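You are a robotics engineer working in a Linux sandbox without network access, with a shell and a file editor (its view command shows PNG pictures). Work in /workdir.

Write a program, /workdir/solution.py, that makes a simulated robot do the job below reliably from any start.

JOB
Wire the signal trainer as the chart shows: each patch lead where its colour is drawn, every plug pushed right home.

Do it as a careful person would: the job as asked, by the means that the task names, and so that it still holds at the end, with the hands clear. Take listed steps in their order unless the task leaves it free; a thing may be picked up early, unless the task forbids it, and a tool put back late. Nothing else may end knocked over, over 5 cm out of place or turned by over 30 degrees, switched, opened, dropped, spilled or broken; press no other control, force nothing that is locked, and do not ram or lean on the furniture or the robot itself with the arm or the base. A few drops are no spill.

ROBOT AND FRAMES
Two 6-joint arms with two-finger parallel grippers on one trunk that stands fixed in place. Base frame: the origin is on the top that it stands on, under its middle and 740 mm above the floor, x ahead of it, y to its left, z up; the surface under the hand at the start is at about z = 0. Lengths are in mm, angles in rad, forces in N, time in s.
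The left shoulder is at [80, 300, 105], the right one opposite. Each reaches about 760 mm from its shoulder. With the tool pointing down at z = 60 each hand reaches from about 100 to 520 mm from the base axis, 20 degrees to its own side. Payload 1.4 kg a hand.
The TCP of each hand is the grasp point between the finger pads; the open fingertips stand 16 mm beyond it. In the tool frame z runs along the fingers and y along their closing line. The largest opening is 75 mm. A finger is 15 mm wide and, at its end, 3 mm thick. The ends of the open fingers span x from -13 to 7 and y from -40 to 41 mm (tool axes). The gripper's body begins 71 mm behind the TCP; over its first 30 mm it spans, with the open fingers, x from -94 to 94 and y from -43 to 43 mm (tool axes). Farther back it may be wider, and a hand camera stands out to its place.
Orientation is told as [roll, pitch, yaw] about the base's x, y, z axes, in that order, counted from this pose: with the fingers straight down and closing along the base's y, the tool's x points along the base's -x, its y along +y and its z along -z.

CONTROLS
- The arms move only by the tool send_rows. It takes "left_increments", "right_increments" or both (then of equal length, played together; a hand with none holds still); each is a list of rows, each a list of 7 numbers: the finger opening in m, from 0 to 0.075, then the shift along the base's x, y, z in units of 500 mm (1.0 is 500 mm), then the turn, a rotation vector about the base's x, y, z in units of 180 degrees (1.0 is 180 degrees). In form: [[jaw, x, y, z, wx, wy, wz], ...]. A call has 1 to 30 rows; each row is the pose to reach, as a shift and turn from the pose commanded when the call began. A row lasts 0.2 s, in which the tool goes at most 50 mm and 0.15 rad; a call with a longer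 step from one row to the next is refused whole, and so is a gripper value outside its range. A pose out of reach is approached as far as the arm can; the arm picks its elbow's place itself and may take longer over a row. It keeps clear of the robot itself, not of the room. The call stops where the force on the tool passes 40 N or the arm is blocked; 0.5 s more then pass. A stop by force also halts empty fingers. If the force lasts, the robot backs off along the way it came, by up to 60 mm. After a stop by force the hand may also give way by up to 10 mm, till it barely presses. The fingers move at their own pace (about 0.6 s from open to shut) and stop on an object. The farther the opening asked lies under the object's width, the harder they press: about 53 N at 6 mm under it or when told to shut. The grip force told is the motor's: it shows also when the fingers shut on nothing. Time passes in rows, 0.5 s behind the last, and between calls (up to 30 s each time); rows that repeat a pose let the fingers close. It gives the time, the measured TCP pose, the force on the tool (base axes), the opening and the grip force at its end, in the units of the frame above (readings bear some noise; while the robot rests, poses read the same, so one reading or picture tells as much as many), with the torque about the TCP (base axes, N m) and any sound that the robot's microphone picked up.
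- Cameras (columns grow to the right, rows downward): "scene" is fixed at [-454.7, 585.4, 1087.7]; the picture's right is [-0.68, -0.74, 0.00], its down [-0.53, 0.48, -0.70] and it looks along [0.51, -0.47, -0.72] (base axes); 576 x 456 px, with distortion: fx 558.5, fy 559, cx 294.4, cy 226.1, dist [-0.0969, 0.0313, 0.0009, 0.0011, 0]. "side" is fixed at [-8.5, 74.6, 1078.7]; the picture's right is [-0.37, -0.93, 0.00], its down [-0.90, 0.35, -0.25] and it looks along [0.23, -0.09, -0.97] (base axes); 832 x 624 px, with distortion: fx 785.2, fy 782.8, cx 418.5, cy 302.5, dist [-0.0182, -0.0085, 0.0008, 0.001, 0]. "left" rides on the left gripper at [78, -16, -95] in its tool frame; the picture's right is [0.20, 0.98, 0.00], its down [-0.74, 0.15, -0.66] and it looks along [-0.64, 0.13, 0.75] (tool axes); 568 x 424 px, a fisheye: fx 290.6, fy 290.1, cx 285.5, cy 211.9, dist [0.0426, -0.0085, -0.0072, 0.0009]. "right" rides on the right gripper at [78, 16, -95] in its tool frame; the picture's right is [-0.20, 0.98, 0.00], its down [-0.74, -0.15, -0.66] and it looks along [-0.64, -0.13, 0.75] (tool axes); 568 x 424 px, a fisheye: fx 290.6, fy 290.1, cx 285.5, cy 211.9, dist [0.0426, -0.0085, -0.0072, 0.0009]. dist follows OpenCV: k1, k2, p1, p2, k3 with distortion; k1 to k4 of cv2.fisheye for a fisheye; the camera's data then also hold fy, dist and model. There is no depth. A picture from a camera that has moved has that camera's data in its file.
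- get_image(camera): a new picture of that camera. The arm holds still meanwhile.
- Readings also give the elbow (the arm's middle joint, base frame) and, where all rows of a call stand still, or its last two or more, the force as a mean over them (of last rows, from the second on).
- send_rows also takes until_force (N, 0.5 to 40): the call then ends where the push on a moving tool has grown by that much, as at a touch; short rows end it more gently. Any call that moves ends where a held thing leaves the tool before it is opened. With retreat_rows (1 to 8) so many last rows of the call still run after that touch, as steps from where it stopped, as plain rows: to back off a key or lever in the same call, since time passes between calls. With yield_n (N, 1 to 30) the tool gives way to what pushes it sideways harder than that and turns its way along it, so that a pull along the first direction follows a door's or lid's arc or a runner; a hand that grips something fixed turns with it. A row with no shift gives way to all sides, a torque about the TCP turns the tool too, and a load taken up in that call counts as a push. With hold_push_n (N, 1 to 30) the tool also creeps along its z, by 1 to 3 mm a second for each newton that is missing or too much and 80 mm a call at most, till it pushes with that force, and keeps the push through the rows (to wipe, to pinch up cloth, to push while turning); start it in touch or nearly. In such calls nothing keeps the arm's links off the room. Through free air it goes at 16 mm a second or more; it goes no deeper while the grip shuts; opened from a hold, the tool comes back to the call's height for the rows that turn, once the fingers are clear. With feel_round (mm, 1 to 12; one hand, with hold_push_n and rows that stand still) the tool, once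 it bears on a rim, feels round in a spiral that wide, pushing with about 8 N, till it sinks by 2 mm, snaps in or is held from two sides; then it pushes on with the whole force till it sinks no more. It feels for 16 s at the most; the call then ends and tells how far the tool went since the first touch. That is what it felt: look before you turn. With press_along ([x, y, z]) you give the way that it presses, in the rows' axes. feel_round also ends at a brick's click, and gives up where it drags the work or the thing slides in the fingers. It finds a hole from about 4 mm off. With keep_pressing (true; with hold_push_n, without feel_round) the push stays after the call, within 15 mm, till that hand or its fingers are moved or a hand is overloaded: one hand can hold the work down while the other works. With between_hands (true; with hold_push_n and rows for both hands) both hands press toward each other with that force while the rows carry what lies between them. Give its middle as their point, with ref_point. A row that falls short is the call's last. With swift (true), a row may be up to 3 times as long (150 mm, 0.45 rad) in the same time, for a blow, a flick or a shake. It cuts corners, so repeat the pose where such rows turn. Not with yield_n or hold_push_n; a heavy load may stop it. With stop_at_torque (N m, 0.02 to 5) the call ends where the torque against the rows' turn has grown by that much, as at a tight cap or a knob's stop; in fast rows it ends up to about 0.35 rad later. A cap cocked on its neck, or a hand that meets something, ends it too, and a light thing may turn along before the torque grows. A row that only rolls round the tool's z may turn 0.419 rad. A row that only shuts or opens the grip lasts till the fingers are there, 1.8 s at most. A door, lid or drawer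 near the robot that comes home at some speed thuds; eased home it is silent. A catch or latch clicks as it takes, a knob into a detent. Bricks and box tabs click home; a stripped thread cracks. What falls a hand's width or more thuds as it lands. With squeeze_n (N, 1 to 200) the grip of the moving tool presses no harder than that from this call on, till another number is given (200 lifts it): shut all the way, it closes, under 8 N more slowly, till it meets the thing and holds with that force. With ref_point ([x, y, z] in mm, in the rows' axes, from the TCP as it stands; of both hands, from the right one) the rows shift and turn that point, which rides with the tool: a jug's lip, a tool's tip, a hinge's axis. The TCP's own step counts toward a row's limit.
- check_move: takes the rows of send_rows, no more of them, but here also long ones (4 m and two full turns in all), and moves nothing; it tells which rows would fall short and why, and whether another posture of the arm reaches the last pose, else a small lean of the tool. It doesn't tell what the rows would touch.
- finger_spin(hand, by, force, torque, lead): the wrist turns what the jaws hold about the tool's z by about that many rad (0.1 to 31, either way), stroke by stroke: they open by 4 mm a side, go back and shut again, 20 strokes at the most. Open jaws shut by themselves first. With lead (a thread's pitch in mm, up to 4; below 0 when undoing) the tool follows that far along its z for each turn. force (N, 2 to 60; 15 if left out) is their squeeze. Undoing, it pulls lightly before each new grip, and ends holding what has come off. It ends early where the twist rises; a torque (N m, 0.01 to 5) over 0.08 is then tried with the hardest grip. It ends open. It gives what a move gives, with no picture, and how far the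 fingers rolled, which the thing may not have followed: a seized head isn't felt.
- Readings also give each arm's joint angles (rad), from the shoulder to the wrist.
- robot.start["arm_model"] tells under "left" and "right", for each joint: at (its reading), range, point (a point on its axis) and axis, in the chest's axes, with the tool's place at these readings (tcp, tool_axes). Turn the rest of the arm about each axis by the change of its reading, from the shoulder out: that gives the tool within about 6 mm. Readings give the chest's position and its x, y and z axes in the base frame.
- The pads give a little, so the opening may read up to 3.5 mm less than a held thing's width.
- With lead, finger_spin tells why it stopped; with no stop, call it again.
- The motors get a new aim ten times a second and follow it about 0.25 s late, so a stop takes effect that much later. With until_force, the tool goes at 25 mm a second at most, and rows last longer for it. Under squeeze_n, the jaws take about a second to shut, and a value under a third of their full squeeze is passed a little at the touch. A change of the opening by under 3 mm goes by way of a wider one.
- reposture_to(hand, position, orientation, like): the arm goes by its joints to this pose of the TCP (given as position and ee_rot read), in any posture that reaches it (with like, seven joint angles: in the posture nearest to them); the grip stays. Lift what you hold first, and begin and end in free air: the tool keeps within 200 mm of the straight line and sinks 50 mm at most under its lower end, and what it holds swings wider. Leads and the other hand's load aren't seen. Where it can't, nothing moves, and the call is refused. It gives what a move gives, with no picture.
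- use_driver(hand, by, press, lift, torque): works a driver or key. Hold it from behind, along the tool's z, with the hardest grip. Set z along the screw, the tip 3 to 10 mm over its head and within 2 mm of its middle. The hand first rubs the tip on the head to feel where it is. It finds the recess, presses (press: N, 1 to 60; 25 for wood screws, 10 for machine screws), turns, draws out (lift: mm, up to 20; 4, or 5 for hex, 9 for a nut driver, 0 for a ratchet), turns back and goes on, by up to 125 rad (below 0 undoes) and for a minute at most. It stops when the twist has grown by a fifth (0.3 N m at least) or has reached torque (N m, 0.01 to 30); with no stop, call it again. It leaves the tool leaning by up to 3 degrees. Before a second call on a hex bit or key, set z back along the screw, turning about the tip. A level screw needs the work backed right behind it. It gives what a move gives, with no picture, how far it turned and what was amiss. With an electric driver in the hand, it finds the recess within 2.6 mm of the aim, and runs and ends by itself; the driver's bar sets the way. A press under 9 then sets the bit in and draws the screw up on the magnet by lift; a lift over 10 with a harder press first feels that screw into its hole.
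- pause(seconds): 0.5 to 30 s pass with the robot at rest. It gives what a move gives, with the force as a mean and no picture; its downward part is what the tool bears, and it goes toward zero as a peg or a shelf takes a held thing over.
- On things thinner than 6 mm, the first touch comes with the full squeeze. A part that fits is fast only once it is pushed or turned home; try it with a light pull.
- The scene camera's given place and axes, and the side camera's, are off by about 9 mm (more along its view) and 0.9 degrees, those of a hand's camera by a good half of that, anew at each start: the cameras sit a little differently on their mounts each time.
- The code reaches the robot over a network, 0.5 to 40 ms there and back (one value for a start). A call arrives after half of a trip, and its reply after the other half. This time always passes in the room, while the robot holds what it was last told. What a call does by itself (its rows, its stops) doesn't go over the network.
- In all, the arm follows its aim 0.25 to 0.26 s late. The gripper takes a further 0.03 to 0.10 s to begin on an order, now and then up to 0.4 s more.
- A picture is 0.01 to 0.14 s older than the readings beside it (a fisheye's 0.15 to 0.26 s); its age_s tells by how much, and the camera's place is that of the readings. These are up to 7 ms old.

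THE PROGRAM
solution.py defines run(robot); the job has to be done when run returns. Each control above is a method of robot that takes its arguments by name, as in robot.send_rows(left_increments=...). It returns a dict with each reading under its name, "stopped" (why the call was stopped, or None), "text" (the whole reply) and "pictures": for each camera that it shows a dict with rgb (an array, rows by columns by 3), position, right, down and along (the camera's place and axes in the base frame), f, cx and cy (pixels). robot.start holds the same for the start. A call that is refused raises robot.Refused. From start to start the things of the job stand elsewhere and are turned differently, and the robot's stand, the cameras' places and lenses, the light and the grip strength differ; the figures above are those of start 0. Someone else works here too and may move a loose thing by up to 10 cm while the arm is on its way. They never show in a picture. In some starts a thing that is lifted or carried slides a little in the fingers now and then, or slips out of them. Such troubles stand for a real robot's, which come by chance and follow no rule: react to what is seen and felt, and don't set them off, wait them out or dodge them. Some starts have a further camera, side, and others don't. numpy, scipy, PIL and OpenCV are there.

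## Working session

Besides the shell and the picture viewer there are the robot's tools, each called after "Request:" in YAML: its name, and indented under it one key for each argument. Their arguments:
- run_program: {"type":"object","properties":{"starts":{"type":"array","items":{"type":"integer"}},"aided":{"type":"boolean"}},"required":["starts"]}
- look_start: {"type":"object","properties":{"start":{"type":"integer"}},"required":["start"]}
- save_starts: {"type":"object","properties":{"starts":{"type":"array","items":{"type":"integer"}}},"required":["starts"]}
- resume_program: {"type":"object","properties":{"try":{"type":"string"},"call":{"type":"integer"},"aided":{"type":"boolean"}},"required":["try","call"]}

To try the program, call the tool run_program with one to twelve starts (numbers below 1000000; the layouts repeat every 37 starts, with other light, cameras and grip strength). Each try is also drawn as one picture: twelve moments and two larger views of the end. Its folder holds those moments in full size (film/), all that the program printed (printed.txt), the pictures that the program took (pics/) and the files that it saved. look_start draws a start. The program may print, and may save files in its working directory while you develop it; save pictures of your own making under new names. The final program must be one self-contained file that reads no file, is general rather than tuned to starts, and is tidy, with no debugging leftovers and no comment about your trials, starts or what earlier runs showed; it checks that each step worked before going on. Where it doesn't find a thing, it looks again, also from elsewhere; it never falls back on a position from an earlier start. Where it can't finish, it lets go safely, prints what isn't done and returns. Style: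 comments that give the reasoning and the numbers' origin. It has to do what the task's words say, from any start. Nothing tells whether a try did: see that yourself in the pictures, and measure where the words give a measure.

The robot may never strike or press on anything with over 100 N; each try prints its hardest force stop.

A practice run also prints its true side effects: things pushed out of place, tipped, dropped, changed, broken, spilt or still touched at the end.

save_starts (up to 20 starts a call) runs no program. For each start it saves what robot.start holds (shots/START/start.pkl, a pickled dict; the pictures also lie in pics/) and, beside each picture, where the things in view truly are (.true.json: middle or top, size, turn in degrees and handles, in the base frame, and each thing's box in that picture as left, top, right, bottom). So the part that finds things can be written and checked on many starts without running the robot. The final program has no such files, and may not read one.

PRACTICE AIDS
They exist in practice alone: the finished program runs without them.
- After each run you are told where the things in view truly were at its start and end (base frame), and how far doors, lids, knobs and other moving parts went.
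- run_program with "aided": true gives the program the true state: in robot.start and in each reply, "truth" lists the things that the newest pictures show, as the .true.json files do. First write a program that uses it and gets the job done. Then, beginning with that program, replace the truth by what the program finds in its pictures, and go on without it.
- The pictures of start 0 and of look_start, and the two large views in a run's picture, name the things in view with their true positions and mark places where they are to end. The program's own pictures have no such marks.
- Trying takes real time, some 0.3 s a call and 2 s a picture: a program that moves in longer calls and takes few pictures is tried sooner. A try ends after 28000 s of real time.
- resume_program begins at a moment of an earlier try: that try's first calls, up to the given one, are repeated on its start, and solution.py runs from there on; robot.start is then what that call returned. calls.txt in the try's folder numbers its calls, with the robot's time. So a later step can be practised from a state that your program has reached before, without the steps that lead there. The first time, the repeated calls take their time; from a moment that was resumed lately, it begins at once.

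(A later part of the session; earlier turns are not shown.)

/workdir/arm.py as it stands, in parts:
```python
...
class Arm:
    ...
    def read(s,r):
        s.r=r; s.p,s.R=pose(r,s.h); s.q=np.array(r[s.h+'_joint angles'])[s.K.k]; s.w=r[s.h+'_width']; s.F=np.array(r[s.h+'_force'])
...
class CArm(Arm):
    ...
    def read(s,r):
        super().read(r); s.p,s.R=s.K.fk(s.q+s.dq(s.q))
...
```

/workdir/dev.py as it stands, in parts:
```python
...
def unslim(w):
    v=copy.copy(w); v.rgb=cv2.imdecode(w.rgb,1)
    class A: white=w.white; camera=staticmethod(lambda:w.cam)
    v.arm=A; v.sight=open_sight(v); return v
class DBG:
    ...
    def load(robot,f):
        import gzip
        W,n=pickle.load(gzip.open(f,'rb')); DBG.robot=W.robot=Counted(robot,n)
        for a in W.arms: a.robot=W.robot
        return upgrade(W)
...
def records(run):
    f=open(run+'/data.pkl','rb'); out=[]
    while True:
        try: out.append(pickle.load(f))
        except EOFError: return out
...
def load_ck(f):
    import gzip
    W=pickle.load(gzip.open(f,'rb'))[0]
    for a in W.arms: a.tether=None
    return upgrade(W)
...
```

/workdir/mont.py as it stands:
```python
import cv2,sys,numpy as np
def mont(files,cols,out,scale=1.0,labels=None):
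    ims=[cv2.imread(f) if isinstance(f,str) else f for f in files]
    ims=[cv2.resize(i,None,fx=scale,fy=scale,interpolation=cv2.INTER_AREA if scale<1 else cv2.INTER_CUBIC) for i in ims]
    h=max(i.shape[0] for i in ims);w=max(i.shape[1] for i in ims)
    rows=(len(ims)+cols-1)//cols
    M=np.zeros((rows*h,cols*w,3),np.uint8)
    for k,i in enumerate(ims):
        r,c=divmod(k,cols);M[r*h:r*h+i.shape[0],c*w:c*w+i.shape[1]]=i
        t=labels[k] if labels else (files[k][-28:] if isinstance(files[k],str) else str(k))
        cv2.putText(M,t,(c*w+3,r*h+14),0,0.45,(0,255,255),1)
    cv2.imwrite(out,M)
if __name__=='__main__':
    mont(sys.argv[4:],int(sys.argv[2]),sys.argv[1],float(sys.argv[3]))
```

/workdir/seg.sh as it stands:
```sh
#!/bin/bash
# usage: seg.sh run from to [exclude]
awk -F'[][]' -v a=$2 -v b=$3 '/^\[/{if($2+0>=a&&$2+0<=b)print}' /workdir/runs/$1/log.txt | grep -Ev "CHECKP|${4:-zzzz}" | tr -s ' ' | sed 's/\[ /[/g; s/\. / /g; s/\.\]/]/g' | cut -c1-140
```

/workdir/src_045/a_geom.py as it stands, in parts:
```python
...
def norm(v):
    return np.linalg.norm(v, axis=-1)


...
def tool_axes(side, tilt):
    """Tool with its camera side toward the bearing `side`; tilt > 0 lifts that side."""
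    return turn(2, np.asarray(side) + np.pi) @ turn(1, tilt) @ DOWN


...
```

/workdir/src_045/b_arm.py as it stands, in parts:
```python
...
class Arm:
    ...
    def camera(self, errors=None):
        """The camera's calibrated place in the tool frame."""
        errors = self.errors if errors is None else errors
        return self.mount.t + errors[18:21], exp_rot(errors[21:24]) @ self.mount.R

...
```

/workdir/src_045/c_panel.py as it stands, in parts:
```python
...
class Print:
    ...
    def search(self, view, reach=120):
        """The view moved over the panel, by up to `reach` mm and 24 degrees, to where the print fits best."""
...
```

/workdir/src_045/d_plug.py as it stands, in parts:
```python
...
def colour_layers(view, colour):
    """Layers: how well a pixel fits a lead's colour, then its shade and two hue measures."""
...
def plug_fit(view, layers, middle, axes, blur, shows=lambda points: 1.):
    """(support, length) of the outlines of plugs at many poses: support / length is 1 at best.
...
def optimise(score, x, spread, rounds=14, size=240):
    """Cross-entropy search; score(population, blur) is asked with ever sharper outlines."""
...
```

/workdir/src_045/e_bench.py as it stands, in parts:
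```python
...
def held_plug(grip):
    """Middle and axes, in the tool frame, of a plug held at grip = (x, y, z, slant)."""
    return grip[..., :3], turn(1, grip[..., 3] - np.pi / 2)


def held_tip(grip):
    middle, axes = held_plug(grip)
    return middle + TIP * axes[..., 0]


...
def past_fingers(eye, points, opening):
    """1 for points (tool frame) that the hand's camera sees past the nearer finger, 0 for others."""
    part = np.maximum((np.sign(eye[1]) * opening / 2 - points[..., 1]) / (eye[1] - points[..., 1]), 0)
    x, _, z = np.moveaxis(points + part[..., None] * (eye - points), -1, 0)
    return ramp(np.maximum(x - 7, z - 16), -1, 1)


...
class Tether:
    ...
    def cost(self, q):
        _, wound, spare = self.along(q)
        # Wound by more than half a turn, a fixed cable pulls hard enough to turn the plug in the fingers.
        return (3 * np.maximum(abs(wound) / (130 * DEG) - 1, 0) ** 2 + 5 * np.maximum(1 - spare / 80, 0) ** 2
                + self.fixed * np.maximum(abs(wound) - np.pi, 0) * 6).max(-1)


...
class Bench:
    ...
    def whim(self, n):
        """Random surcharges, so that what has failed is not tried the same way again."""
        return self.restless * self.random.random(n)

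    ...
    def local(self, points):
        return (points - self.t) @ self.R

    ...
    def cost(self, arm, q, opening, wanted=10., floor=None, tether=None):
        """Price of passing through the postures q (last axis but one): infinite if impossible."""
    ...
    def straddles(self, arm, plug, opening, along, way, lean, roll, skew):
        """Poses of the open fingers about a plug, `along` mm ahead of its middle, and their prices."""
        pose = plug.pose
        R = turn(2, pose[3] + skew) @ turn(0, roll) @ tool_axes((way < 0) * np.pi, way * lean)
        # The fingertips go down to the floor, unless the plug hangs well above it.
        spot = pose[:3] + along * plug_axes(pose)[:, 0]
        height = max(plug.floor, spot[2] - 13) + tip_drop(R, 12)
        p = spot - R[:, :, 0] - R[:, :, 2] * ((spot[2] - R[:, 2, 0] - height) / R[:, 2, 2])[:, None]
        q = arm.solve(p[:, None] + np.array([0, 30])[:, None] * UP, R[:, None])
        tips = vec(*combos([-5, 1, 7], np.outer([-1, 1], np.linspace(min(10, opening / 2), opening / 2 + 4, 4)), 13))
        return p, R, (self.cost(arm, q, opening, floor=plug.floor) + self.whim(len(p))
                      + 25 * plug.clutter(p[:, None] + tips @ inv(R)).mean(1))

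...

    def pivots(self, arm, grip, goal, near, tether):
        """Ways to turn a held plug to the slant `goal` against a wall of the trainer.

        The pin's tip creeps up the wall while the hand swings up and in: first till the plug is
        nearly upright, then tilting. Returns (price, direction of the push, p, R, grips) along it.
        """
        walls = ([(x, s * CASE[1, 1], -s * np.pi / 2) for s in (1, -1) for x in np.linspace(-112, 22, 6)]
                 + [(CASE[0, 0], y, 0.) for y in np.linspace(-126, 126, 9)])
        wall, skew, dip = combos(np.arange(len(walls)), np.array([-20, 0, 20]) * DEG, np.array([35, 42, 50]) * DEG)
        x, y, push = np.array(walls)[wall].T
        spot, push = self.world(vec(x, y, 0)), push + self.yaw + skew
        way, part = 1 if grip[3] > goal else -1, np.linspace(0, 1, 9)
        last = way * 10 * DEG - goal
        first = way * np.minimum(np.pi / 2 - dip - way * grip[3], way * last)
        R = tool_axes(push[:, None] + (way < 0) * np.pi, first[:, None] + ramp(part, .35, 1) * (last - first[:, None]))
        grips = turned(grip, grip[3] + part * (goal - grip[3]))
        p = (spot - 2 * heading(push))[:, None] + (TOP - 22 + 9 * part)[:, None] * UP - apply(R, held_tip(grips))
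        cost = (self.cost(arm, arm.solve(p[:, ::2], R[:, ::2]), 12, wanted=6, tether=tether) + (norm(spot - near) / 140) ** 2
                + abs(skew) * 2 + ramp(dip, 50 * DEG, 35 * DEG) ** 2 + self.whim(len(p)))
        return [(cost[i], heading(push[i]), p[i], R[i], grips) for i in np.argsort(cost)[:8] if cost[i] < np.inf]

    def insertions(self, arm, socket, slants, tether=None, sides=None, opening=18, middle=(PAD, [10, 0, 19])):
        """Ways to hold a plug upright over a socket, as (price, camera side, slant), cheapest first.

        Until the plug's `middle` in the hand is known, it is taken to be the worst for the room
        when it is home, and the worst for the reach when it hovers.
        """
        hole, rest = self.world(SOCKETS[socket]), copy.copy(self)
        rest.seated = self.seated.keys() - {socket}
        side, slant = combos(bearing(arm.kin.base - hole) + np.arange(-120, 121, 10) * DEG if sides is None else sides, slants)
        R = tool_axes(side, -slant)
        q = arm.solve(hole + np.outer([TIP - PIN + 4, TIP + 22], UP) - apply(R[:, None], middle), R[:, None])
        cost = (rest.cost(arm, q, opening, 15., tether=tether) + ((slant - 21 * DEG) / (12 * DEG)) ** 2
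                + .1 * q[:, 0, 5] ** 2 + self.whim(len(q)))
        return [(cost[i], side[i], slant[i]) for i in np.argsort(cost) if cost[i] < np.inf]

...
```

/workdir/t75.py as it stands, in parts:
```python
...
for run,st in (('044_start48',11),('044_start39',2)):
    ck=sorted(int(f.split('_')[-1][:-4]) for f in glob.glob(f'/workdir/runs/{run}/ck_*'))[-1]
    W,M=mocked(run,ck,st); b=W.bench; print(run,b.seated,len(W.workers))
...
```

```bash
cd /workdir && for a in "41 1344 1367" "76 748 778" "85 758 801" "98 966 1008" "60 739 786" "43 732 770" "38 712 737"; do set -- $a; echo == $1; ./seg.sh 045_start$1 $2 $3 "rises|sight|stroke|pull |press|down|plans|plugs|over it" | cut -c1-150 | head -34; done
```

```text
== 41
[1344] == PLAN white 5 right cost 1.7 9.24 slant -60.05 at [-150.8 -183.3 7.6] open 28.0 roll 0.0
[1344] travel right way 0 45 to [-157.5 -176.7 47.3]
[1349] right hand out of reach, approached as far as the arm can row 2 (row 2: the arm would meet the robot's body; short by 6.0 mm and 0.01
[1350] right hand out of reach, approached as far as the arm can row 1 (row 1: the arm would meet the robot's body; short by 6.0 mm and 0.0 
[1351] right hand out of reach, approached as far as the arm can row 1 (row 1: the arm would meet the robot's body; short by 5.0 mm and 0.0 
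[1354] gripped [-0.4 -2.2 2.8] 11.6 8.1
[1356] taken [-3.2 -0 13.1] -60 truth [0.8 -0.7 14.7] -58
[1356] travel right way 110 0 to [-169.6 -126 59.5]
[1360] pivot 2 1.0 short 4.91 1.15 11.6 7.8
[1361] pivot 4 1.98 short -10.88 -1.93 11.6 5.0
[1362] pivot 6 0.0 short 2.19 -2.89 11.6 5.1
[1363] pivot 7 0.44 short 0.58 -3.52 11.6 5.3
[1364] pivot 8 0.55 short 0.75 -2.56 11.6 5.6
[1365] pivoted at [-137.8 -126 87.2] wound, spare [-139.9 115.4]
[1366] held [8.7 0 11.7] 19 -> [-3.6 -0.3 7.5] -66 sc 5 far 11@-66 w 11.6 truth [3.2 -0.6 13.4] -50
[1366] travel right way 140 45 to [-167.3 112.4 54.3]
== 76
[748] == PLAN white 5 right cost 0.88 2.71 slant -54.93 at [-135.1 -257.6 6.1] open 28.0 roll 0.0
[748] travel right way 0 0 to [-137.7 -246.5 47.1]
[755] gripped [-2.5 -2.5 -0 ] 11.8 5.8
[757] taken [-3 -0 15.6] -55 truth [6.4 -1.9 9 ] -54
[757] travel right way 0 -40 to [-166.4 -126 64.9]
[762] pivot 2 1.0 short 3.88 1.14 11.8 6.3
[763] pivot 4 1.78 short -12.93 -0.04 11.8 5.8
[764] pivot 6 0.0 short 1.52 -1.23 11.8 5.6
[765] pivot 7 0.3 short 0.54 -1.95 11.8 5.8
[766] pivot 8 0.41 short 0.3 -3.11 11.8 6.3
[767] pivoted at [-139.9 -126 88.4] wound, spare [-160.4 113.7]
[768] held [9.4 0 13.1] 25 -> [9.5 0.3 12.9] 24 sc 13 far 10@19 w 11.8 truth [9.7 -0.7 6.4] -53
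[768] travel right way 0 0 to [-150.6 -126.3 74.1]
[771] pivot 2 1.0 short -4.29 2.27 11.8 6.1
[772] pivot 4 0.14 short -2.37 2.15 11.8 6.1
[773] pivot 6 0.0 short -1.62 4.12 11.8 6.2
[774] pivot 7 0.0 short -1.6 3.7 11.8 5.4
[775] pivot 8 0.0 short -1.21 3.97 11.8 5.9
[776] pivoted at [-136 -126.3 83.6] wound, spare [-142.5 149.9]
[777] held [9.8 0.3 12.6] 27 -> [10.3 -0.1 11.2] 9 sc 19 far 27@9 w 11.8 truth [2.3 -1.1 8.8] 70
[778] travel right way 135 0 to [4.8 -45.7 113.7]
== 85
[758] == PLAN white 5 right cost 0.88 2.33 slant -54.84 at [-85.7 -224.5 6.2] open 28.0 roll 0.0
[758] travel right way 0 0 to [-92.2 -215.3 47.1]
[765] gripped [3.7 -1.8 0.2] 11.6 7.1
[767] taken [-2.9 -0 15.3] -55 truth [3.2 1 12.2] -54
[767] travel right way 110 0 to [-166.4 -126 64.7]
[773] pivot 2 1.0 short 4.08 1.72 11.6 7.5
[774] pivot 4 1.82 short -12.11 0.87 11.6 5.4
[775] pivot 6 0.0 short 1.28 1.44 11.6 5.2
[776] pivot 7 0.26 short -0.2 0.41 11.6 5.0
[777] pivot 8 0.22 short 1.06 0.21 11.6 4.5
[778] pivoted at [-139.7 -126 88.2] wound, spare [-143.9 119.6]
[779] held [9.2 0 12.9] 23 -> [4.6 -0.1 9.2] 45 sc 9 far 14@45 w 11.6 truth [1.5 -0.1 12.5] -51
[779] travel right way 0 45 to [-111.9 -176.6 64 ]
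[784] pivot 2 1.0 short -6.98 3.36 11.6 5.5
[785] pivot 4 0.0 short -3.4 2.29 11.6 5.1
[786] pivot 6 0.0 short -1.01 2.58 11.6 5.4
[787] pivot 7 0.0 short -1.46 2.22 11.6 4.6
[788] pivot 8 0.0 short -1.64 2.54 11.6 4.8
[789] pivoted at [-111.9 -149.6 79 ] wound, spare [-21.3 156.2]
[790] held [1.4 -0.1 11.4] 23 -> [1.4 -0.1 11.4] 23 sc -10 far 4@106 w 11.6 truth [-3.9 0.9 13.2] 76
[790] travel right way 110 0 to [-156.9 -125.9 67.8]
[794] pivot 2 1.0 short -4.06 0.05 11.6 5.3
[795] pivot 4 0.19 short -2.16 0.23 11.6 5.3
[796] pivot 6 0.0 short -1.41 1.01 11.6 5.2
[797] pivot 7 0.0 short -1.14 1.41 11.6 5.2
[798] pivot 8 0.0 short -0.73 1.63 11.6 5.2
[799] pivoted at [-141.2 -125.9 77.6] wound, spare [-147.2 132.1]
[800] held [1.9 -0.1 11 ] 26 -> [3.8 -0.7 4.4] 58 sc 0 far 32@58 w 11.6 truth [-5.2 -1.4 12.9] 71
[800] SETBACK the plug did not turn upright
== 98
[966] == PLAN white 5 right cost 1.33 3.73 slant -55.19 at [-151.2 -269.9 7.1] open 28.0 roll 0.0
[966] travel right way 0 0 to [-153.1 -259.4 47.1]
[973] gripped [-1.2 -4.2 2.4] 11.4 7.2
[975] taken [-3 -0 14.3] -55 truth [5.3 0.8 13.1] -53
[975] travel right way 110 0 to [-170.5 -126 60.5]
[981] pivot 2 1.0 short 1.51 2.71 11.6 7.0
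[982] pivot 4 1.3 short -7.75 -2.25 11.6 7.3
[983] pivot 6 0.0 short 2.44 -1.48 11.6 7.2
[984] pivot 7 0.49 short -0.39 -2.86 11.6 8.2
[985] pivot 8 0.41 short 0.16 -3.61 11.6 7.9
[986] pivoted at [-138.2 -126 87.4] wound, spare [-147.3 122.9]
[987] held [8.6 0 12.5] 20 -> [12.3 0.1 12.7] 43 sc 10 far 29@43 w 11.6 truth [-0.4 -2.2 15 ] 118
[987] travel right way 0 45 to [-112.1 -185.8 67.4]
[991] pivot 2 1.0 short -6.04 -0.78 11.6 7.5
[992] pivot 4 0.0 short -2.01 1.01 11.6 7.9
[993] pivot 6 0.0 short -1.67 1.6 11.6 8.0
[994] pivot 7 0.0 short -1.56 1.4 11.6 7.5
[995] pivot 8 0.0 short -2.31 0.89 11.6 7.5
[996] pivoted at [-112.1 -157.2 83.4] wound, spare [-22.4 149.9]
[997] held [8.4 0.1 15 ] 17 -> [19.4 0.4 5.9] 98 sc 9 far 16@98 w 11.6 truth [-4.4 -2.6 13.2] 67
[997] travel right way 0 45 to [-58.8 -192.3 63.7]
[1001] pivot 2 1.0 short -2.22 4.46 11.6 7.4
[1002] pivot 4 0.56 short -0.42 1.96 11.6 6.9
[1003] pivot 6 0.47 short -0.98 0.84 11.6 7.7
[1004] pivot 7 0.28 short -1.09 0.47 11.6 7.2
[1005] pivot 8 0.06 short 0.03 0.83 11.6 7.5
[1006] pivoted at [-58.8 -161 85.7] wound, spare [2 152.7]
[1007] held [12.9 0.4 16.6] 20 -> [12.9 0.4 16.6] 20 sc -13 far 5@-55 w 11.6 truth [-4.8 -2 13.2] 69
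[1007] SETBACK the plug did not turn upright
== 60
[739] == PLAN white 5 right cost 2.87 6.91 slant 90.16 at [33.6 -240 12.1] open 28.0 roll 0.0
[739] travel right way 0 0 to [32.6 -234 46 ]
[753] gripped [-0.6 -2.3 0.4] 16.3 6.4
[765] gripped [2 -1.9 1.8] 16.1 6.2
[771] gripped [5.4 0.7 1.2] 11.8 6.8
[773] taken [6 -0 3.9] 90 truth [-4.9 1.1 12.1] 90
[773] travel right way 0 0 to [-97.9 -182.2 52.8]
[779] pivot 2 1.0 short -0.42 2.94 11.8 7.0
[780] pivot 4 0.92 short 6.59 1.8 11.8 7.0
[781] pivot 6 2.23 short -4.9 0.96 11.8 6.7
[782] pivot 7 1.25 short -4.21 1.01 11.8 7.0
[783] pivot 8 0.41 short -0.85 2.55 11.8 7.2
[784] pivoted at [-110.4 -148 81.2] wound, spare [147.1 113.6]
[785] held [-1.6 0 13.6] 14 -> [0 0.7 7.1] 87 sc 13 far 22@87 w 11.8 truth [-5.1 -3.8 12.8] 85
[785] travel right way 0 -40 to [-100.7 -176.4 52.3]
== 43
[732] == PLAN black 13 right cost 0.7 3.29 slant -55.11 at [92.5 -181.6 3.8] open 28.0 roll 9.95
[732] travel right way 0 0 to [78.3 -184.1 48.4]
[739] gripped [3.7 -0.6 0.1] 12.1 8.4
[741] taken [-3.1 0 20.3] -55
[741] travel right way 0 0 to [22 -185.1 66.5]
[746] pivot 2 1.0 short 1.49 0.39 11.6 5.8
[747] pivot 4 1.3 short -5.53 0.72 11.6 5.0
[748] pivot 6 0.19 short 2.97 1.02 11.6 5.1
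[749] pivot 7 0.78 short -1.31 1.24 11.6 5.0
[750] pivot 8 0.52 short 1.45 1.92 11.6 5.4
[751] pivoted at [22 -156.1 92.4] wound, spare [-153.1 155.2]
[752] held [8.2 0 18.6] 18 -> [6.5 -0 20 ] 1 sc 14 far 25@1 w 11.6
[752] travel right way 0 0 to [21.9 -178.9 74.7]
[754] pivot 2 1.0 short -5.93 0.58 11.6 5.6
[755] pivot 4 0.0 short -6.18 0.33 11.6 5.0
[756] pivot 6 0.0 short -5.26 0.55 11.6 5.3
[757] pivot 7 0.0 short -5.79 0.49 11.6 5.4
[758] pivot 8 0.0 short -6.61 0.82 11.6 5.0
[759] pivoted at [22 -152.6 89.2] wound, spare [-140 178.3]
[760] held [11.1 -0 17.4] 29 -> [3.6 -0.5 17.7] -37 sc -3 far 20@-37 w 11.6
[760] travel right way 0 45 to [21.5 -179.7 67.2]
[763] pivot 2 1.0 short 1.99 -3.71 11.6 6.1
[764] pivot 4 1.4 short 2.89 -2.47 11.7 6.6
[765] pivot 6 1.98 short 2.78 -2.41 11.9 7.5
[766] pivot 7 2.53 short -7.91 -4.91 11.8 7.0
[767] pivot 8 0.95 short -5.79 -4.34 11.7 6.4
[768] pivoted at [21.5 -149.7 90.8] wound, spare [-125.2 178 ]
[769] held [14.3 -0.5 14.4] 28 -> [11.2 -0.5 16.6] 27 sc 47 far 51@27 w 11.7
[770] travel right way 135 0 to [-64.8 -115.4 120.9]
== 38
[712] == PLAN black 13 right cost 2.36 6.07 slant -65.17 at [57.8 -199.8 5.5] open 28.0 roll 0.0
[712] travel right way 0 -40 to [49.5 -195.3 47.5]
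[720] gripped [2.2 -2.1 -1.2] 11.8 5.6
[722] taken [-3.5 0 14.8] -65
[722] travel right way 135 0 to [-162.2 -113.9 64.3]
[730] pivot 2 1.0 short 3.81 0.69 11.8 5.5
[731] pivot 4 1.76 short 2.0 0.21 11.8 5.3
[732] pivot 6 2.16 short -9.82 -3.89 11.8 5.3
[733] pivot 7 0.2 short 0.61 -1.59 11.8 5.1
[734] pivot 8 0.32 short 1.05 -1.22 11.8 4.9
[735] pivoted at [-138.5 -122.6 89.3] wound, spare [-168.5 57.2]
[736] held [8.7 0 13.8] 18 -> [1 -0.6 12 ] -24 sc -5 far 11@-24 w 11.8
[736] travel right way 0 -40 to [-162.3 -113.2 63.8]
```

```bash
cd /workdir && cat > t76.py <<'E'
import re,sys,glob,collections,numpy as np
rows=[]
for run in sys.argv[1:]:
  for d in glob.glob(f'/workdir/runs/{run}_start*'):
    L=open(d+'/log.txt',errors='ignore').read().split('\n'); first=False; st=[]
    for i,l in enumerate(L):
        m=re.search(r'== PLAN (\w+) (\d+) (\w+).*slant (-?\d+)',l)
        if m: col=m.groups(); first=True
        m=re.search(r'pivot (\d) (\S+) short (\S+) (\S+)',l)
        if m:
            if m.group(1)=='2': st=[]
            st.append([float(x) for x in m.groups()])
        m=re.search(r'\[(\d+)\] pivoted at \[(.*?)\] wound, spare \[(.*?)\]',l)
        if m and first:
            first=False; p=[float(x) for x in m.group(2).split()]; w=[float(x) for x in m.group(3).split()]
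            rest=[k for k in L[i+1:i+40] if re.search(r' pivot 2| hover|SETBACK',k)]
            ok='hover' in rest[0]
            wall='F' if p[0]<-125 and abs(p[1])<143 else 'S'
            t=p[1] if wall=='F' else p[0]
            rows.append((wall,int(round(abs(t)/31.5)*31.5) if wall=='F' else int(round((t+112)/26.8)*26.8-112),'M' if col[3][0]=='-' else 'P',w[1]<270,ok,d[-11:],m.group(1),col,st[-1][1],w))
T=collections.defaultdict(lambda:[0,0])
for r in rows: T[r[0],r[1],r[2],r[3]][r[4]]+=1
for k in sorted(T): print(k,'bad,ok',T[k])
for r in rows:
    if not r[4]: print(r)
E
python3 t76.py 044 045 | cut -c1-170
```

```text
('F', 0, 'P', True) bad,ok [1, 0]
('F', 31, 'M', False) bad,ok [1, 0]
('F', 31, 'M', True) bad,ok [0, 4]
('F', 31, 'P', True) bad,ok [1, 1]
('F', 63, 'M', False) bad,ok [0, 2]
('F', 63, 'M', True) bad,ok [1, 0]
('F', 63, 'P', True) bad,ok [0, 1]
('F', 94, 'M', True) bad,ok [1, 3]
('F', 126, 'M', False) bad,ok [0, 10]
('F', 126, 'M', True) bad,ok [13, 45]
('F', 126, 'P', True) bad,ok [0, 5]
('S', -112, 'M', False) bad,ok [2, 28]
('S', -112, 'M', True) bad,ok [0, 7]
('S', -112, 'P', False) bad,ok [0, 27]
('S', -112, 'P', True) bad,ok [5, 34]
('S', -85, 'M', False) bad,ok [0, 2]
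('S', -85, 'P', False) bad,ok [0, 12]
('S', -85, 'P', True) bad,ok [1, 6]
('S', -58, 'M', False) bad,ok [0, 14]
('S', -58, 'P', False) bad,ok [0, 8]
('S', -58, 'P', True) bad,ok [0, 6]
('S', -31, 'M', False) bad,ok [0, 9]
('S', -31, 'M', True) bad,ok [0, 14]
('S', -31, 'P', False) bad,ok [0, 8]
('S', -31, 'P', True) bad,ok [0, 1]
('S', -4, 'M', False) bad,ok [0, 2]
('S', -4, 'M', True) bad,ok [0, 1]
('S', -4, 'P', False) bad,ok [1, 8]
('S', -4, 'P', True) bad,ok [0, 1]
('S', 22, 'M', False) bad,ok [1, 5]
('S', 22, 'M', True) bad,ok [3, 14]
('S', 22, 'P', False) bad,ok [0, 12]
('S', 22, 'P', True) bad,ok [1, 0]
('S', -112, 'P', True, False, '044_start61', '935', ('white', '5', 'right', '90'), 0.76, [132.2, 134.3])
('S', 22, 'P', True, False, '044_start40', '1113', ('yellow', '3', 'right', '58'), 0.0, [127.6, 125.9])
('S', -112, 'M', False, False, '044_start53', '810', ('white', '12', 'right', '-50'), 7.69, [5.4, 275.0])
('F', 126, 'M', True, False, '044_start37', '512', ('blue', '6', 'right', '-50'), 0.77, [154.4, 95.4])
('S', -112, 'P', True, False, '044_start46', '195', ('red', '10', 'right', '74'), 0.0, [-122.6, 116.3])
('F', 126, 'M', True, False, '044_start46', '645', ('black', '13', 'right', '-54'), 7.31, [-175.1, 82.2])
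('F', 94, 'M', True, False, '044_start46', '977', ('black', '13', 'right', '-48'), 1.75, [-162.6, 74.5])
('F', 63, 'M', True, False, '044_start47', '142', ('green', '2', 'left', '-65'), 0.0, [-151.0, 107.2])
('S', 22, 'M', True, False, '045_start56', '207', ('yellow', '3', 'right', '-69'), 0.39, [96.8, 152.1])
('F', 126, 'M', True, False, '045_start41', '1105', ('black', '7', 'right', '-55'), 3.12, [-144.7, 162.4])
('F', 126, 'M', True, False, '045_start41', '1147', ('black', '7', 'right', '-60'), 2.83, [-162.1, 121.4])
('F', 126, 'M', True, False, '045_start41', '1278', ('white', '5', 'right', '-64'), 5.43, [-143.7, 119.5])
('F', 126, 'M', True, False, '045_start41', '1365', ('white', '5', 'right', '-60'), 0.55, [-139.9, 115.4])
('S', -112, 'P', True, False, '045_start41', '1484', ('white', '5', 'right', '69'), 3.61, [158.4, 101.3])
('S', -112, 'P', True, False, '045_start41', '1522', ('white', '5', 'right', '85'), 4.25, [162.1, 89.5])
('S', -4, 'P', False, False, '045_start83', '553', ('black', '7', 'right', '100'), 0.26, [44.3, 275.0])
('F', 0, 'P', True, False, '045_start95', '1141', ('white', '5', 'left', '61'), 3.85, [148.9, 94.3])
('F', 31, 'P', True, False, '045_start95', '1293', ('white', '5', 'left', '71'), 5.5, [141.0, 67.2])
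('F', 126, 'M', True, False, '045_start85', '778', ('white', '5', 'right', '-54'), 0.22, [-143.9, 119.6])
('F', 126, 'M', True, False, '045_start38', '602', ('blue', '6', 'right', '-55'), 1.12, [139.1, 122.9])
('S', 22, 'M', False, False, '045_start38', '661', ('black', '7', 'right', '-55'), 2.17, [4.4, 275.0])
('F', 126, 'M', True, False, '045_start38', '735', ('black', '13', 'right', '-65'), 0.32, [-168.5, 57.2])
('F', 31, 'M', False, False, '045_start38', '1015', ('white', '12', 'left', '-50'), 2.18, [-60.1, 275.0])
('S', -112, 'M', False, False, '045_start76', '184', ('red', '10', 'left', '-55'), 0.71, [32.6, 275.0])
('F', 126, 'M', True, False, '045_start76', '767', ('white', '5', 'right', '-54'), 0.41, [-160.4, 113.7])
('S', 22, 'M', True, False, '045_start43', '751', ('black', '13', 'right', '-55'), 0.52, [-153.1, 155.2])
('F', 126, 'M', True, False, '045_start77', '579', ('white', '5', 'right', '-50'), 0.0, [-139.2, 131.0])
('S', -85, 'P', True, False, '045_start77', '639', ('white', '5', 'right', '80'), 0.0, [159.8, 121.8])
('S', 22, 'M', True, False, '045_start98', '214', ('yellow', '3', 'right', '-59'), 0.57, [89.7, 172.4])
('F', 126, 'M', True, False, '045_start98', '986', ('white', '5', 'right', '-55'), 0.41, [-147.3, 122.9])
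('S', -112, 'P', True, False, '045_start60', '784', ('white', '5', 'right', '90'), 0.41, [147.1, 113.6])
('F', 126, 'M', True, False, '045_start60', '1024', ('white', '5', 'right', '-56'), 5.5, [-157.4, 108.1])
```

```bash
cd /workdir && cat > t77.py <<'E'
from dev import *
import re,sys
rows=[]
for run in sys.argv[1:]:
  for d in glob.glob(f'/workdir/runs/{run}_start*'):
    L=open(d+'/log.txt',errors='ignore').read().split('\n'); tk=None
    for i,l in enumerate(L):
        m=re.search(r'== PLAN (\w+) (\d+) (\w+).*slant (-?\d+)',l)
        if m: col=m.groups(); tk=None
        m=re.search(r'taken \[(.*?)\] (-?\d+) truth \[(.*?)\] (-?\d+)',l)
        if m: tk=[np.r_[[float(x) for x in m.group(k).split()],float(m.group(k+1))*DEG] for k in (1,3)]
        m=re.search(r'pivot (\d) (\S+) short (\S+) (\S+)',l)
        if m:
            if m.group(1)=='2': st=[]
            st.append([float(x) for x in m.groups()])
        m=re.search(r'\[(\d+)\] pivoted at \[(.*?)\] wound, spare \[(.*?)\]',l)
        if m and tk is not None:
            w=[float(x) for x in m.group(3).split()]
            h=re.search(r'-> \[.*?\] (-?\d+) .*truth \[(.*?)\] (-?\d+)',L[i+1]); after=int(h.group(3)) if h else 999
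            e=held_tip(tk[1])-held_tip(tk[0]); way=np.sign(tk[0][3]); tilt=way*(40*DEG-abs(tk[0][3]))
            e=tool_axes(0 if way>0 else np.pi,tilt)@e
            rows.append(('M' if way<0 else 'P',w[1]<270,-10<after<45,round(e[0],1),round(e[2],1),round(way*(tk[1][3]-tk[0][3])/DEG),st[0][2],st[1][2],st[2][2],st[0][3],d[-11:],m.group(1),col[0],col[1],after)); tk=None
for k in 'MP':
  for t in (False,True):
    for ok in (True,False):
        r=np.array([x[3:10] for x in rows if x[:3]==(k,t,ok)]).reshape(-1,7); print(k,t,ok,len(r),np.median(r,0),np.percentile(r,[5,95],axis=0).ravel() if len(r) else '')
for r in sorted(rows):
    if not r[2]: print(*r)
E
python3 t77.py 044 045 2>&1| cut -c1-190
```

```text
M False True 63 [-1.9  1.   0.   6.2 -0.8  1.4  0.1] [-5.9 -1.6 -2.   1.5 -5.9 -4.4 -2.7  0.6  4.2  0.   9.2  6.1  3.9  3.3]
M False False 1 [-4.9  3.6 -1.   1.8  0.1 -5.8 -1.8] [-4.9  3.6 -1.   1.8  0.1 -5.8 -1.8 -4.9  3.6 -1.   1.8  0.1 -5.8 -1.8]
M True True 70 [-2.3  0.5 -1.   5.6  0.4  1.3  0.7] [-6.5 -3.9 -9.   0.7 -6.8 -5.9 -1.9  3.9  4.6  1.  12.6  8.5  4.7  4.1]
M True False 12 [-4.7  1.2 -1.   2.8 -6.5  0.6  0.3] [ -8.1  -2.6 -11.1  -4.2 -17.3  -5.7  -9.9  -0.1  10.5   5.8   9.1   2.    2.3   2.5]
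P False True 62 [-2.5 -1.2  0.   3.   1.1  0.9  1.3] [-5.1 -3.8 -1.  -0.9 -1.9 -1.8 -1.3 -0.2  1.5  1.   5.8  3.7  3.3  5.5]
P False False 1 [-2.5  1.5  0.   1.  -0.1  5.3 -0.9] [-2.5  1.5  0.   1.  -0.1  5.3 -0.9 -2.5  1.5  0.   1.  -0.1  5.3 -0.9]
P True True 52 [-1.1 -2.   0.   1.6  2.3  2.4  0.8] [-6.  -6.7 -8.8 -2.1  0.6 -1.7 -1.6  2.5  0.4  5.4  5.5  5.8  5.1  4.5]
P True False 8 [-11.1   5.5   1.5   1.1   4.2  -5.2   1.8] [-20.3  -8.7  -4.2  -3.   -2.4 -22.3  -0.7  12.9  13.6  22.8   7.9   9.    4.7   5.5]
M False False -4.9 3.6 -1 1.83 0.08 -5.83 -1.84 045_start76 184 red 10 -23
M True False -8.5 2.6 -2 1.51 -7.75 2.44 2.71 045_start98 986 white 5 118
M True False -7.8 8.5 -1 3.88 -12.93 1.52 1.14 045_start76 767 white 5 -53
M True False -7.1 1.6 -7 2.58 -3.88 0.63 -6.98 044_start58 868 white 5 -50
M True False -6.3 -4.9 -16 13.29 -22.59 -1.8 2.38 045_start77 579 white 5 -44
M True False -5.5 4.2 -1 4.08 -12.11 1.28 1.72 045_start85 778 white 5 -51
M True False -5.1 -0.8 -2 4.91 -10.88 2.19 1.15 045_start41 1365 white 5 -50
M True False -4.3 5.7 0 3.09 -6.67 0.63 0.79 044_start39 1131 red 0 -46
M True False -1.9 0.5 0 5.73 2.31 -10.3 -0.2 045_start56 207 yellow 3 -52
M True False -1.4 12.9 13 -5.82 0.34 0.34 -0.44 044_start39 1055 red 0 84
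M True False -1.2 0.8 -1 -2.86 1.72 -1.45 -11.89 045_start38 602 blue 6 -57
M True False -0.8 0.5 -1 1.64 -6.26 -2.01 -7.12 044_start47 142 green 2 -50
M True False 0.8 0.4 0 2.47 -5.59 0.52 -8.2 044_start37 512 blue 6 -51
P False False -2.5 1.5 0 0.99 -0.1 5.33 -0.94 045_start77 440 black 7 999
P True False -23.9 16.9 5 0.27 -3.7 -0.63 0.99 044_start58 1437 white 5 87
P True False -13.7 -3.5 3 -4.46 1.77 7.6 -0.6 045_start95 1293 white 5 61
P True False -13.3 3.1 0 -0.42 6.59 -4.9 2.94 045_start60 784 white 5 85
P True False -12.3 5.4 -6 0.43 4.44 -3.36 3.23 044_start46 195 red 10 56
P True False -9.8 5.6 -1 1.75 4.03 -10.2 2.59 044_start58 1354 white 5 82
P True False 6.6 7.5 17 8.06 5.0 -25.69 -0.69 045_start41 1484 white 5 999
P True False 7.7 -11.5 -1 4.47 -0.09 -5.57 -0.45 044_start61 935 white 5 999
P True False 15.7 5.9 26 7.53 10.35 -15.87 6.68 044_start40 1113 yellow 3 92
```

```bash
cd /workdir && cat > t78.py <<'E'
from dev import *
import sys,multiprocessing as mp
def fitgrip(v,colour,guess,doubt,dd):
    lens,layers=v.at(*v.arm.camera()),colour_layers(v,colour)
    def score(x, blur):
        support, length = plug_fit(lens, layers, *held_plug(x), blur, lambda at: past_fingers(lens.t, at, 12))
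        farther = norm(held_tip(x) - lens.t) - norm(held_tip(guess) - lens.t)
        return (support - .2 * length - 2 * (((x - guess) / doubt) ** 2).sum(-1) - 2 * (farther / dd) ** 2)
    g = optimise(score, guess, 1.3 * doubt, size=300); return score(g[None],1.5)[0],g,score(guess[None],1.5)[0]
def job(d):
    R=records(d); out=[]
    for r in R:
        if r[1]=='taken':
            v=unslim([x for x in R if x[1]=='view' and x[0]==r[0]][0][2])
            out.append((d[-11:],r[0],r[2],r[3],r[4],*fitgrip(v,r[2],r[3],np.array([5,.7,4,6*DEG]),5.)))
    return out
if __name__=='__main__':
    O=sum(mp.Pool(8).map(job,[d for run in sys.argv[1:] for d in glob.glob(f'runs/{run}_start*')]),[]); pickle.dump(O,open('v/taken.pkl','wb'))
E
python3 t78.py 044 045; cat > t79.py <<'E'
from dev import *
O=pickle.load(open('v/taken.pkl','rb'))
for way in (-1,1):
    S=[o for o in O if o[4] is not None and o[3][3]*way>0]
    def al(g,o): u=vec(np.sin(o[3][3]),0,np.cos(o[3][3])); n=vec(u[2],0,-u[0]); e=held_tip(g)-held_tip(o[3]); return e@u,e@n
    A=np.array([(*al(o[4],o),*al(o[6],o),o[5]) for o in S])
    print(way,len(S),'truth-prior',np.median(A[:,:2],0),A[:,:2].std(0),'fit-prior',np.median(A[:,2:4],0),A[:,2:4].std(0),'fit-truth',np.median(A[:,2:4]-A[:,:2],0),(A[:,2:4]-A[:,:2]).std(0),'score',np.percentile(A[:,4],[5,25,50,75]))
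    for a,o in sorted(zip(A.tolist(),S),key=lambda x:x[0]):
        if max(map(abs,a[:4]))>6.5: print('  ',o[0],o[1],o[2],np.array(a),round(o[7]))
E
python3 t79.py
```

```text
-1 147 truth-prior [-2.1  1.2] [3.3 2.4] fit-prior [-0.2  0.6] [1.9 2.7] fit-truth [ 2.1 -0.7] [3.1 2.8] score [ 5.9 13.4 19.  25.4]
   045_start76 757 white [-11.4   0.6  -4.    0.6  22.2] 7
   044_start39 1043 red [-10.8  -6.8  -6.7  -6.6  37.5] 8
   044_start42 515 blue [-8.7  5.3 -2.6  2.6 25.9] 4
   044_start39 176 red [-8.2  4.6 -2.2  3.2 19. ] 4
   044_start53 240 red [-7.7  5.4 -3.3  1.9  4.3] -6
   045_start98 975 white [-7.5  4.8 -1.8  2.  24.6] 8
   045_start38 60 green [-7.2 -0.1  0.4 -0.6 11.2] 12
   044_start39 1123 red [-7.1 -0.2 -1.2 -1.  16.2] 14
   044_start48 1046 white [-7.1  0.6 -0.8 -2.4 22.4] 12
   045_start85 767 white [-6.9  1.4 -4.1 -0.6 18. ] 10
   045_start60 483 blue [-6.5  0.8 -4.7  4.2 14.9] 6
   045_start50 909 white [ -3.2   1.4   5.7 -10.3 -10. ] -11
   045_start98 203 yellow [-2.4  1.5  3.  -8.4 -2.2] -14
   044_start40 431 blue [-1.1  1.4 -3.3  8.7 13.4] 12
   045_start77 568 white [-0.4  8.2  1.2 -7.5  9.9] 3
   045_start98 355 yellow [ 1.6  9.3 -0.2  8.4 14. ] 2
   045_start60 1012 white [3.1 8.3 1.5 6.6 4.9] 1
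   045_start95 934 white [ 8.9 -0.6 -1.7  1.4 12.9] -5
   045_start50 750 white [ 9.3 -4.6  0.7 -0.8  8.9] 5
   044_start53 902 white [11.8  1.7  1.9 -1.8  5.6] 0
1 125 truth-prior [-0.3 -2.6] [3.9 3.6] fit-prior [-0.2 -0.4] [2.3 1.7] fit-truth [0.  1.8] [3.2 3.2] score [39.9 59.  69.7 75.3]
   044_start58 1427 white [-28.4  -7.4  -1.6   1.1 -11.1] -13
   044_start46 185 red [-12.   -5.8  -9.2  -1.2  63.2] 14
   045_start60 773 white [-10.9  -8.3  -5.5  -0.5  23.5] 4
   044_start58 1340 white [-10.5  -4.   -7.9   0.6  47.3] 13
   045_start95 1277 white [ -6.3 -12.9  -8.6  -4.4  15.5] -11
   044_start40 1005 yellow [ -4.2 -16.2  -1.3  -2.9  60.2] 49
   045_start41 1477 white [-1.5  9.9 -4.7  0.9 69.9] 38
   045_start41 1513 white [ -0.8 -13.5   2.9  -4.   58.4] 20
   045_start98 50 green [ 0.3 -7.  -0.7 -0.9 59. ] 61
   044_start53 615 blue [ 0.9 -7.1  1.  -4.6 66.4] 59
   045_start41 311 red [ 1.4  7.7  1.3  0.7 81.7] 71
   044_start39 508 red [ 2.8  8.7 -0.2  2.7 69.7] 58
   044_start40 1101 yellow [ 5.5 15.9  6.8  4.8 39.7] 17
   045_start76 242 red [ 6.7  2.9  2.9 -1.7 39.1] 19
   045_start41 1569 white [ 8.5 -5.   6.4 -2.2 42.9] 9
   044_start61 925 white [13.8 -1.6 -3.6  0.9 16.6] 11
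```

```bash
cd /workdir && cat > t80.py <<'E'
from dev import *
src=open('src/e_bench.py').read(); i=src.index('    def pivots'); j=src.index('    def insertions')
import textwrap
code=textwrap.dedent(src[i:j]).replace('tether):','tether,low):').replace('TOP - 22','TOP - low').replace("return [(cost[i], heading","return cost.reshape(len(walls),9).min(1)\n    [(cost[i], heading").replace('(norm(spot - near) / 140) ** 2','0').replace('self.whim(len(p))','0')
exec(code)
for run in ('045_start77','045_start98','045_start76'):
    ck=[f for f in sorted(glob.glob(f'runs/{run}/ck_*'),key=lambda f:int(f.split('_')[-1][:-4]))][11]
    W=load_ck(ck); b=W.bench; arm=W.arms[1]; print(run,len(b.seated),b.local(arm.kin.base))
    for g in (np.r_[-3,0,14.5,-55*DEG],np.r_[5.8,0,12.3,80*DEG],np.r_[5.3,0,14,60*DEG]):
      for goal in (15,28):
        for low in (22,30,36):
            c=pivots(b,arm,g,goal*DEG,0,None,low); print(round(g[3]/DEG),goal,low,' '.join('%3.1f'%x if x<99 else ' - ' for x in c))
E
python3 t80.py
```

```text
045_start77 11 [-307.7   69.     0. ]
-55 15 22 1.2 2.5 2.8 1.4  -  2.2  -   -   -  3.3  -  3.0 0.3 1.0 0.4 0.3 1.7 2.1 1.3 1.7 0.3
-55 15 30 1.9 3.2  -  3.2  -   -   -   -   -   -   -   -  1.0 2.3 1.0 1.0 3.2 2.5 2.0 3.4 1.0
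-55 15 36  -   -   -   -   -   -   -   -   -   -   -   -  1.9  -  1.9 2.1  -   -   -   -  2.2
-55 28 22 2.1 2.7 3.2 2.7  -  2.2  -   -   -   -   -   -  0.3 1.0 0.4 0.3 1.7  -   -  1.7 0.7
-55 28 30 2.8  -   -   -   -   -   -   -   -   -   -   -  1.0 2.3 1.0 1.0 3.2  -   -  3.4 1.4
-55 28 36  -   -   -   -   -   -   -   -   -   -   -   -  1.9 2.6 1.9 2.1  -   -   -   -  2.2
80 15 22 0.1 0.3 1.0 1.0 1.0 1.0 0.7 1.0 0.7 1.0 1.0 1.0  -   -   -   -   -   -   -   -   - 
80 15 30 0.3 0.9 1.4  -   -   -  1.0 1.0 1.0 1.2 1.2 1.2  -   -   -   -   -   -   -   -   - 
80 15 36 0.5 1.1 2.6  -   -   -  1.1 2.5 1.1 1.7 1.7 1.8  -   -   -   -   -   -   -   -   - 
80 28 22 0.1 0.3 1.0 1.0 1.2 1.2 0.7 1.0 0.9 1.0 1.0 1.0  -   -   -   -   -   -   -   -   - 
80 28 30 0.3 0.6 1.3  -   -   -  0.7 1.0 0.9 1.1 2.2 1.4  -   -   -   -   -   -   -   -   - 
80 28 36 0.9 1.6 2.3  -   -   -  1.3 1.7 1.4 1.7  -  2.2  -   -   -   -   -   -   -   -   - 
60 15 22 0.0 0.0 0.0 0.0 0.0 0.0 0.0 0.0 0.0 0.0 0.0 0.0 1.0 1.2 2.6  -   -   -   -   -   - 
60 15 30 0.0 0.0 0.0 0.0 0.0 0.0 0.0 0.0 0.0 0.0 0.1 0.1 1.0 1.2 2.6  -   -   -   -   -   - 
60 15 36 0.3 0.4 0.4 0.6 0.6 0.7 0.3 0.3 0.3 0.4 0.5 0.5 2.0 2.2 3.0  -   -   -   -   -   - 
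60 28 22 0.0 0.0 0.0 0.0 0.5 0.1 0.0 0.0 0.0 0.0 0.3 0.2 1.4  -   -   -   -   -   -   -   - 
60 28 30 0.0 0.0 0.0 0.0 1.3 0.8 0.0 0.0 0.0 0.0 0.9 0.8 1.4  -   -   -   -   -   -   -   - 
60 28 36 0.9 0.9 0.9 1.0 2.0 1.4 0.7 0.7 0.7 0.8 2.6 1.6 2.2  -   -   -   -   -   -   -   - 
045_start98 9 [-297.7   -5.3    0. ]
-55 15 22  -  2.8 3.7 2.3  -  2.3  -  1.6 1.1 2.2  -  2.3 0.3 1.7 1.0  -  2.2 1.0 0.3 1.0 0.3
-55 15 30  -  3.5  -   -   -   -   -  2.2 1.7  -   -   -  1.0 2.5 1.7  -  3.0 1.7 1.0 2.4 1.0
-55 15 36  -   -   -   -   -   -   -  3.6 3.1  -   -   -  1.9  -  3.5  -   -  3.5 1.9  -  2.0
-55 28 22  -   -   -   -   -  2.9  -   -   -   -   -  2.7 0.3 1.7 1.0  -   -  1.0 0.3 1.0 0.3
-55 28 30  -   -   -   -   -   -   -   -   -   -   -   -  1.0 2.9 1.7  -   -  1.7 1.0 2.4 1.0
-55 28 36  -   -   -   -   -   -   -   -   -   -   -   -  1.9  -  3.5  -   -  3.5 1.9 2.6 2.0
80 15 22 0.1 0.3 1.0 1.0 1.0 1.0 0.7 0.7 0.7 0.9 1.0 1.0  -   -   -   -   -   -   -   -   - 
80 15 30 0.3 0.9 1.4 2.7  -   -  1.0 1.0 1.0 1.2 1.2 1.2  -   -   -   -   -   -   -   -   - 
80 15 36 0.5 1.0 2.5 2.7  -   -  1.0 1.9 1.0 1.7 1.6 1.7  -   -   -   -   -   -   -   -   - 
80 28 22 0.1 0.3 1.0 1.0 1.1 1.1 0.7 0.7 0.7 0.9 0.9 1.0  -   -   -   -   -   -   -   -   - 
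80 28 30 0.3 0.4 1.1 2.7  -   -  0.7 0.7 0.7 1.1 2.2 1.4  -   -   -   -   -   -   -   -   - 
80 28 36 0.7 1.4 2.1 2.7  -   -  1.2 1.6 1.3 1.7  -  2.0  -   -   -   -   -   -   -   -   - 
60 15 22 0.0 0.0 0.0 0.0 0.0 0.0 0.0 0.0 0.0 0.0 0.0 0.0 2.5  -   -   -   -   -   -   -  2.5
60 15 30 0.0 0.0 0.0 0.0 0.0 0.1 0.0 0.0 0.0 0.0 0.1 0.1 2.5  -   -   -   -   -   -   -  2.5
60 15 36 0.3 0.3 0.3 0.4 0.5 0.5 0.3 0.3 0.3 0.3 0.4 0.4 2.9  -   -   -   -   -   -   -  3.0
60 28 22 0.0 0.0 0.0 0.0 0.3 0.1 0.0 0.0 0.0 0.0 0.2 0.2  -   -   -   -   -   -   -   -   - 
60 28 30 0.0 0.0 0.0 0.0 0.8 0.7 0.0 0.0 0.0 0.0 0.7 0.7  -   -   -   -   -   -   -   -   - 
60 28 36 0.7 0.7 0.7 0.7 2.3 1.5 0.6 0.6 0.6 0.6 2.4 1.5  -   -   -   -   -   -   -   -   - 
045_start76 10 [-364.6 -213.8    0. ]
-55 15 22  -   -   -   -   -   -  0.0 1.5 1.5 0.7  -  2.4 0.3 1.0 0.3 0.3 1.0 0.3 0.3 1.0 0.5
-55 15 30  -   -   -   -   -   -  0.3 2.9  -  1.9  -   -  1.0 2.1 0.7 1.0 2.0 1.0 1.0 1.9 1.0
-55 15 36  -   -   -   -   -   -  1.1  -   -   -   -   -  1.8  -  1.8 1.7 3.0 1.6 1.6 2.8 1.6
-55 28 22  -   -   -   -   -   -  0.0 1.7 1.7 0.7  -  2.4 0.3 1.0 0.3 0.3 1.0 0.3 0.3 1.0 0.5
-55 28 30  -   -   -   -   -   -  0.3 3.2  -  1.9  -   -  1.0 2.1 0.7 1.0 2.0 1.0 1.0 1.9 1.0
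-55 28 36  -   -   -   -   -   -  1.1  -   -   -   -   -  1.8 2.4 1.8 1.7 2.4 1.6 1.6 2.4 1.6
80 15 22 0.3 2.4  -   -   -   -  0.7 1.0 1.0 1.0 1.0 1.0  -   -   -   -   -   -  2.3 1.9 1.9
80 15 30 0.3 1.2  -   -   -   -  1.0 1.1 1.0 1.1 1.1 1.1  -   -   -   -   -   -   -  1.9  - 
80 15 36 0.5 1.3  -   -   -   -  1.2 1.7 1.0 1.5 1.5 1.6  -   -   -   -   -   -   -  2.6  - 
80 28 22 0.0 0.3 1.0 1.1  -   -  0.7 1.0 1.0 0.9 0.9 1.0  -   -   -   -   -   -  2.2 1.8 2.0
80 28 30 0.3 0.5 1.1 2.5  -   -  0.7 1.1 1.0 1.1 2.0 1.3  -   -   -   -   -   -   -  1.8  - 
80 28 36 0.4 1.1 1.8 2.6  -   -  1.4 2.2 1.3 1.5  -  2.0  -   -   -   -   -   -   -  2.1  - 
60 15 22 0.1 1.3  -   -   -   -  0.0 0.0 0.0 0.0 0.0 0.0  -   -   -   -  1.5 1.1 1.0 0.7 0.8
60 15 30 0.0 0.6  -   -   -   -  0.0 0.0 0.0 0.0 0.0 0.0  -   -   -   -  1.5 1.1 1.0 0.7 0.7
60 15 36 0.3 0.5  -   -   -   -  0.2 0.2 0.2 0.3 0.4 0.4  -   -   -   -  2.3 1.9 1.8 1.8 1.8
60 28 22 0.0 0.0 0.0 0.1  -   -  0.0 0.0 0.0 0.0 0.2 0.1  -   -   -   -   -  1.6 1.0 0.8 0.9
60 28 30 0.0 0.0 0.0 0.0  -   -  0.0 0.0 0.0 0.0 0.7 0.7  -   -   -   -   -  1.6 1.0 0.8 0.8
60 28 36 0.4 0.4 0.4 0.4  -   -  0.6 0.6 0.6 0.6 2.0 1.4  -   -   -   -   -  2.2 1.6 1.3 1.3
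```

```bash
cd /workdir && cat t46.py; python3 t46.py 045 56 50 85 43 | cut -c1-200 | head -120
```

```text
import glob,re,sys,numpy as np
# each peck: depth, depth after press, sway, outcome
for d in sorted(glob.glob(f'runs/{sys.argv[1]}_start*'),key=lambda d:int(d.split('start')[1])):
    if sys.argv[2:] and d.split('start')[1] not in sys.argv[2:]: continue
    o=''
    for l in open(d+'/log.txt'):
        m=re.match(r'\[(\d+)\] *(.*)',l)
        if not m: continue
        n,t=m.groups(); V=[np.array(x.split(),float) for x in re.findall(r'\[([-\d\. ]+)\]',t)]
        if t.startswith('== PLAN') or t.startswith('== RESEAT'):
            if o.count('|')>1 or '!' in o and '|' in o: print(o)
            o=d.split('start')[1]+' '+''.join(t.split()[2:4])+'@'+n
        elif t.startswith('peck'): o+=' |%.0f'%-V[0][2]
        elif t.startswith('press 10'): o+='>%.0f'%-V[0][2]
        elif t.startswith('press 20'): o+='>>%.0f'%-V[0][2]
        elif t.startswith('sway'): o+=' s%.0f'%float(t.split()[1])
        elif t.startswith('STUCK'): z=re.findall(r'float64\(([\d\.]+)\)',t); o+=' z%s'%(z[0][:-2] if z else '?')
        elif t.startswith('heard snap'): o+='✓'
        elif t.startswith('== PROUD'): o+='P'
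        elif t.startswith('SETBACK') and '!' not in o: o+=' !'+t[17:26]+'@'+n
    if o.count('|')>1 or '!' in o and '|' in o: print(o)
43 green11@49 |4>5 |10>13✓
43 green2@103 |5>6 |2>2 |0>0 |2>2 |1>10✓
43 red10@252 |3>4 |5>9>>15 z64 s4>>18 z61 |9>10>>18 z62 s4>>17 z61 |1>8>>17 z61 s4>>18 z61 |10>12✓
43 blue9@505 |2>2 |1>1 |1>1 |2>3 |4>11✓
43 blue6@614 |2>3 |3>3 |8>12✓
43 black13@732 |7>8 |8>11✓>>20
50 green2@76 |4>4 |4>12✓
50 yellow3@195 |-0>-0 |-1>-1 |0>0 |5>10>>13 z64 s3>>16 z63 |5>10✓>>17P |4>10>>17 z62 s3✓
50 black13@625 |3>3 |6>10✓>>17
50 white12@741 |1>1 |1>1 |4>6 |-2>-2 |4>7 |2>3 |-3>-3 |5>6 !turned in@851
56 green11@30 |2>2 |6>10✓>>20
56 red0@245 |3>3 |1>1 |1>1 |1>2 |2>2 |1>2 |3>3 |-1>-0 |-0>0 |3>3 |4>4 !did not g@378
56 blue6@656 |4>5 |6>11✓
56 black13@764 |5>5 |8>12✓
56 white12@822 |1>1 |1>1 |1>2 |0>1 |2>2 |7>10>>16 z64 s3✓
85 red0@226 |7>12✓P |8>11✓P |4>9✓>>15
85 white12@623 |6>8 |-3>-3 |0>1 |4>6 |-2>-2 |0>1 |4>4 |5>10>>13 z66 s1✓
85 0@913 |7>14✓P |8>15✓P |7>16✓>>25
85 0@1019 |7>14✓P |10>16✓
```

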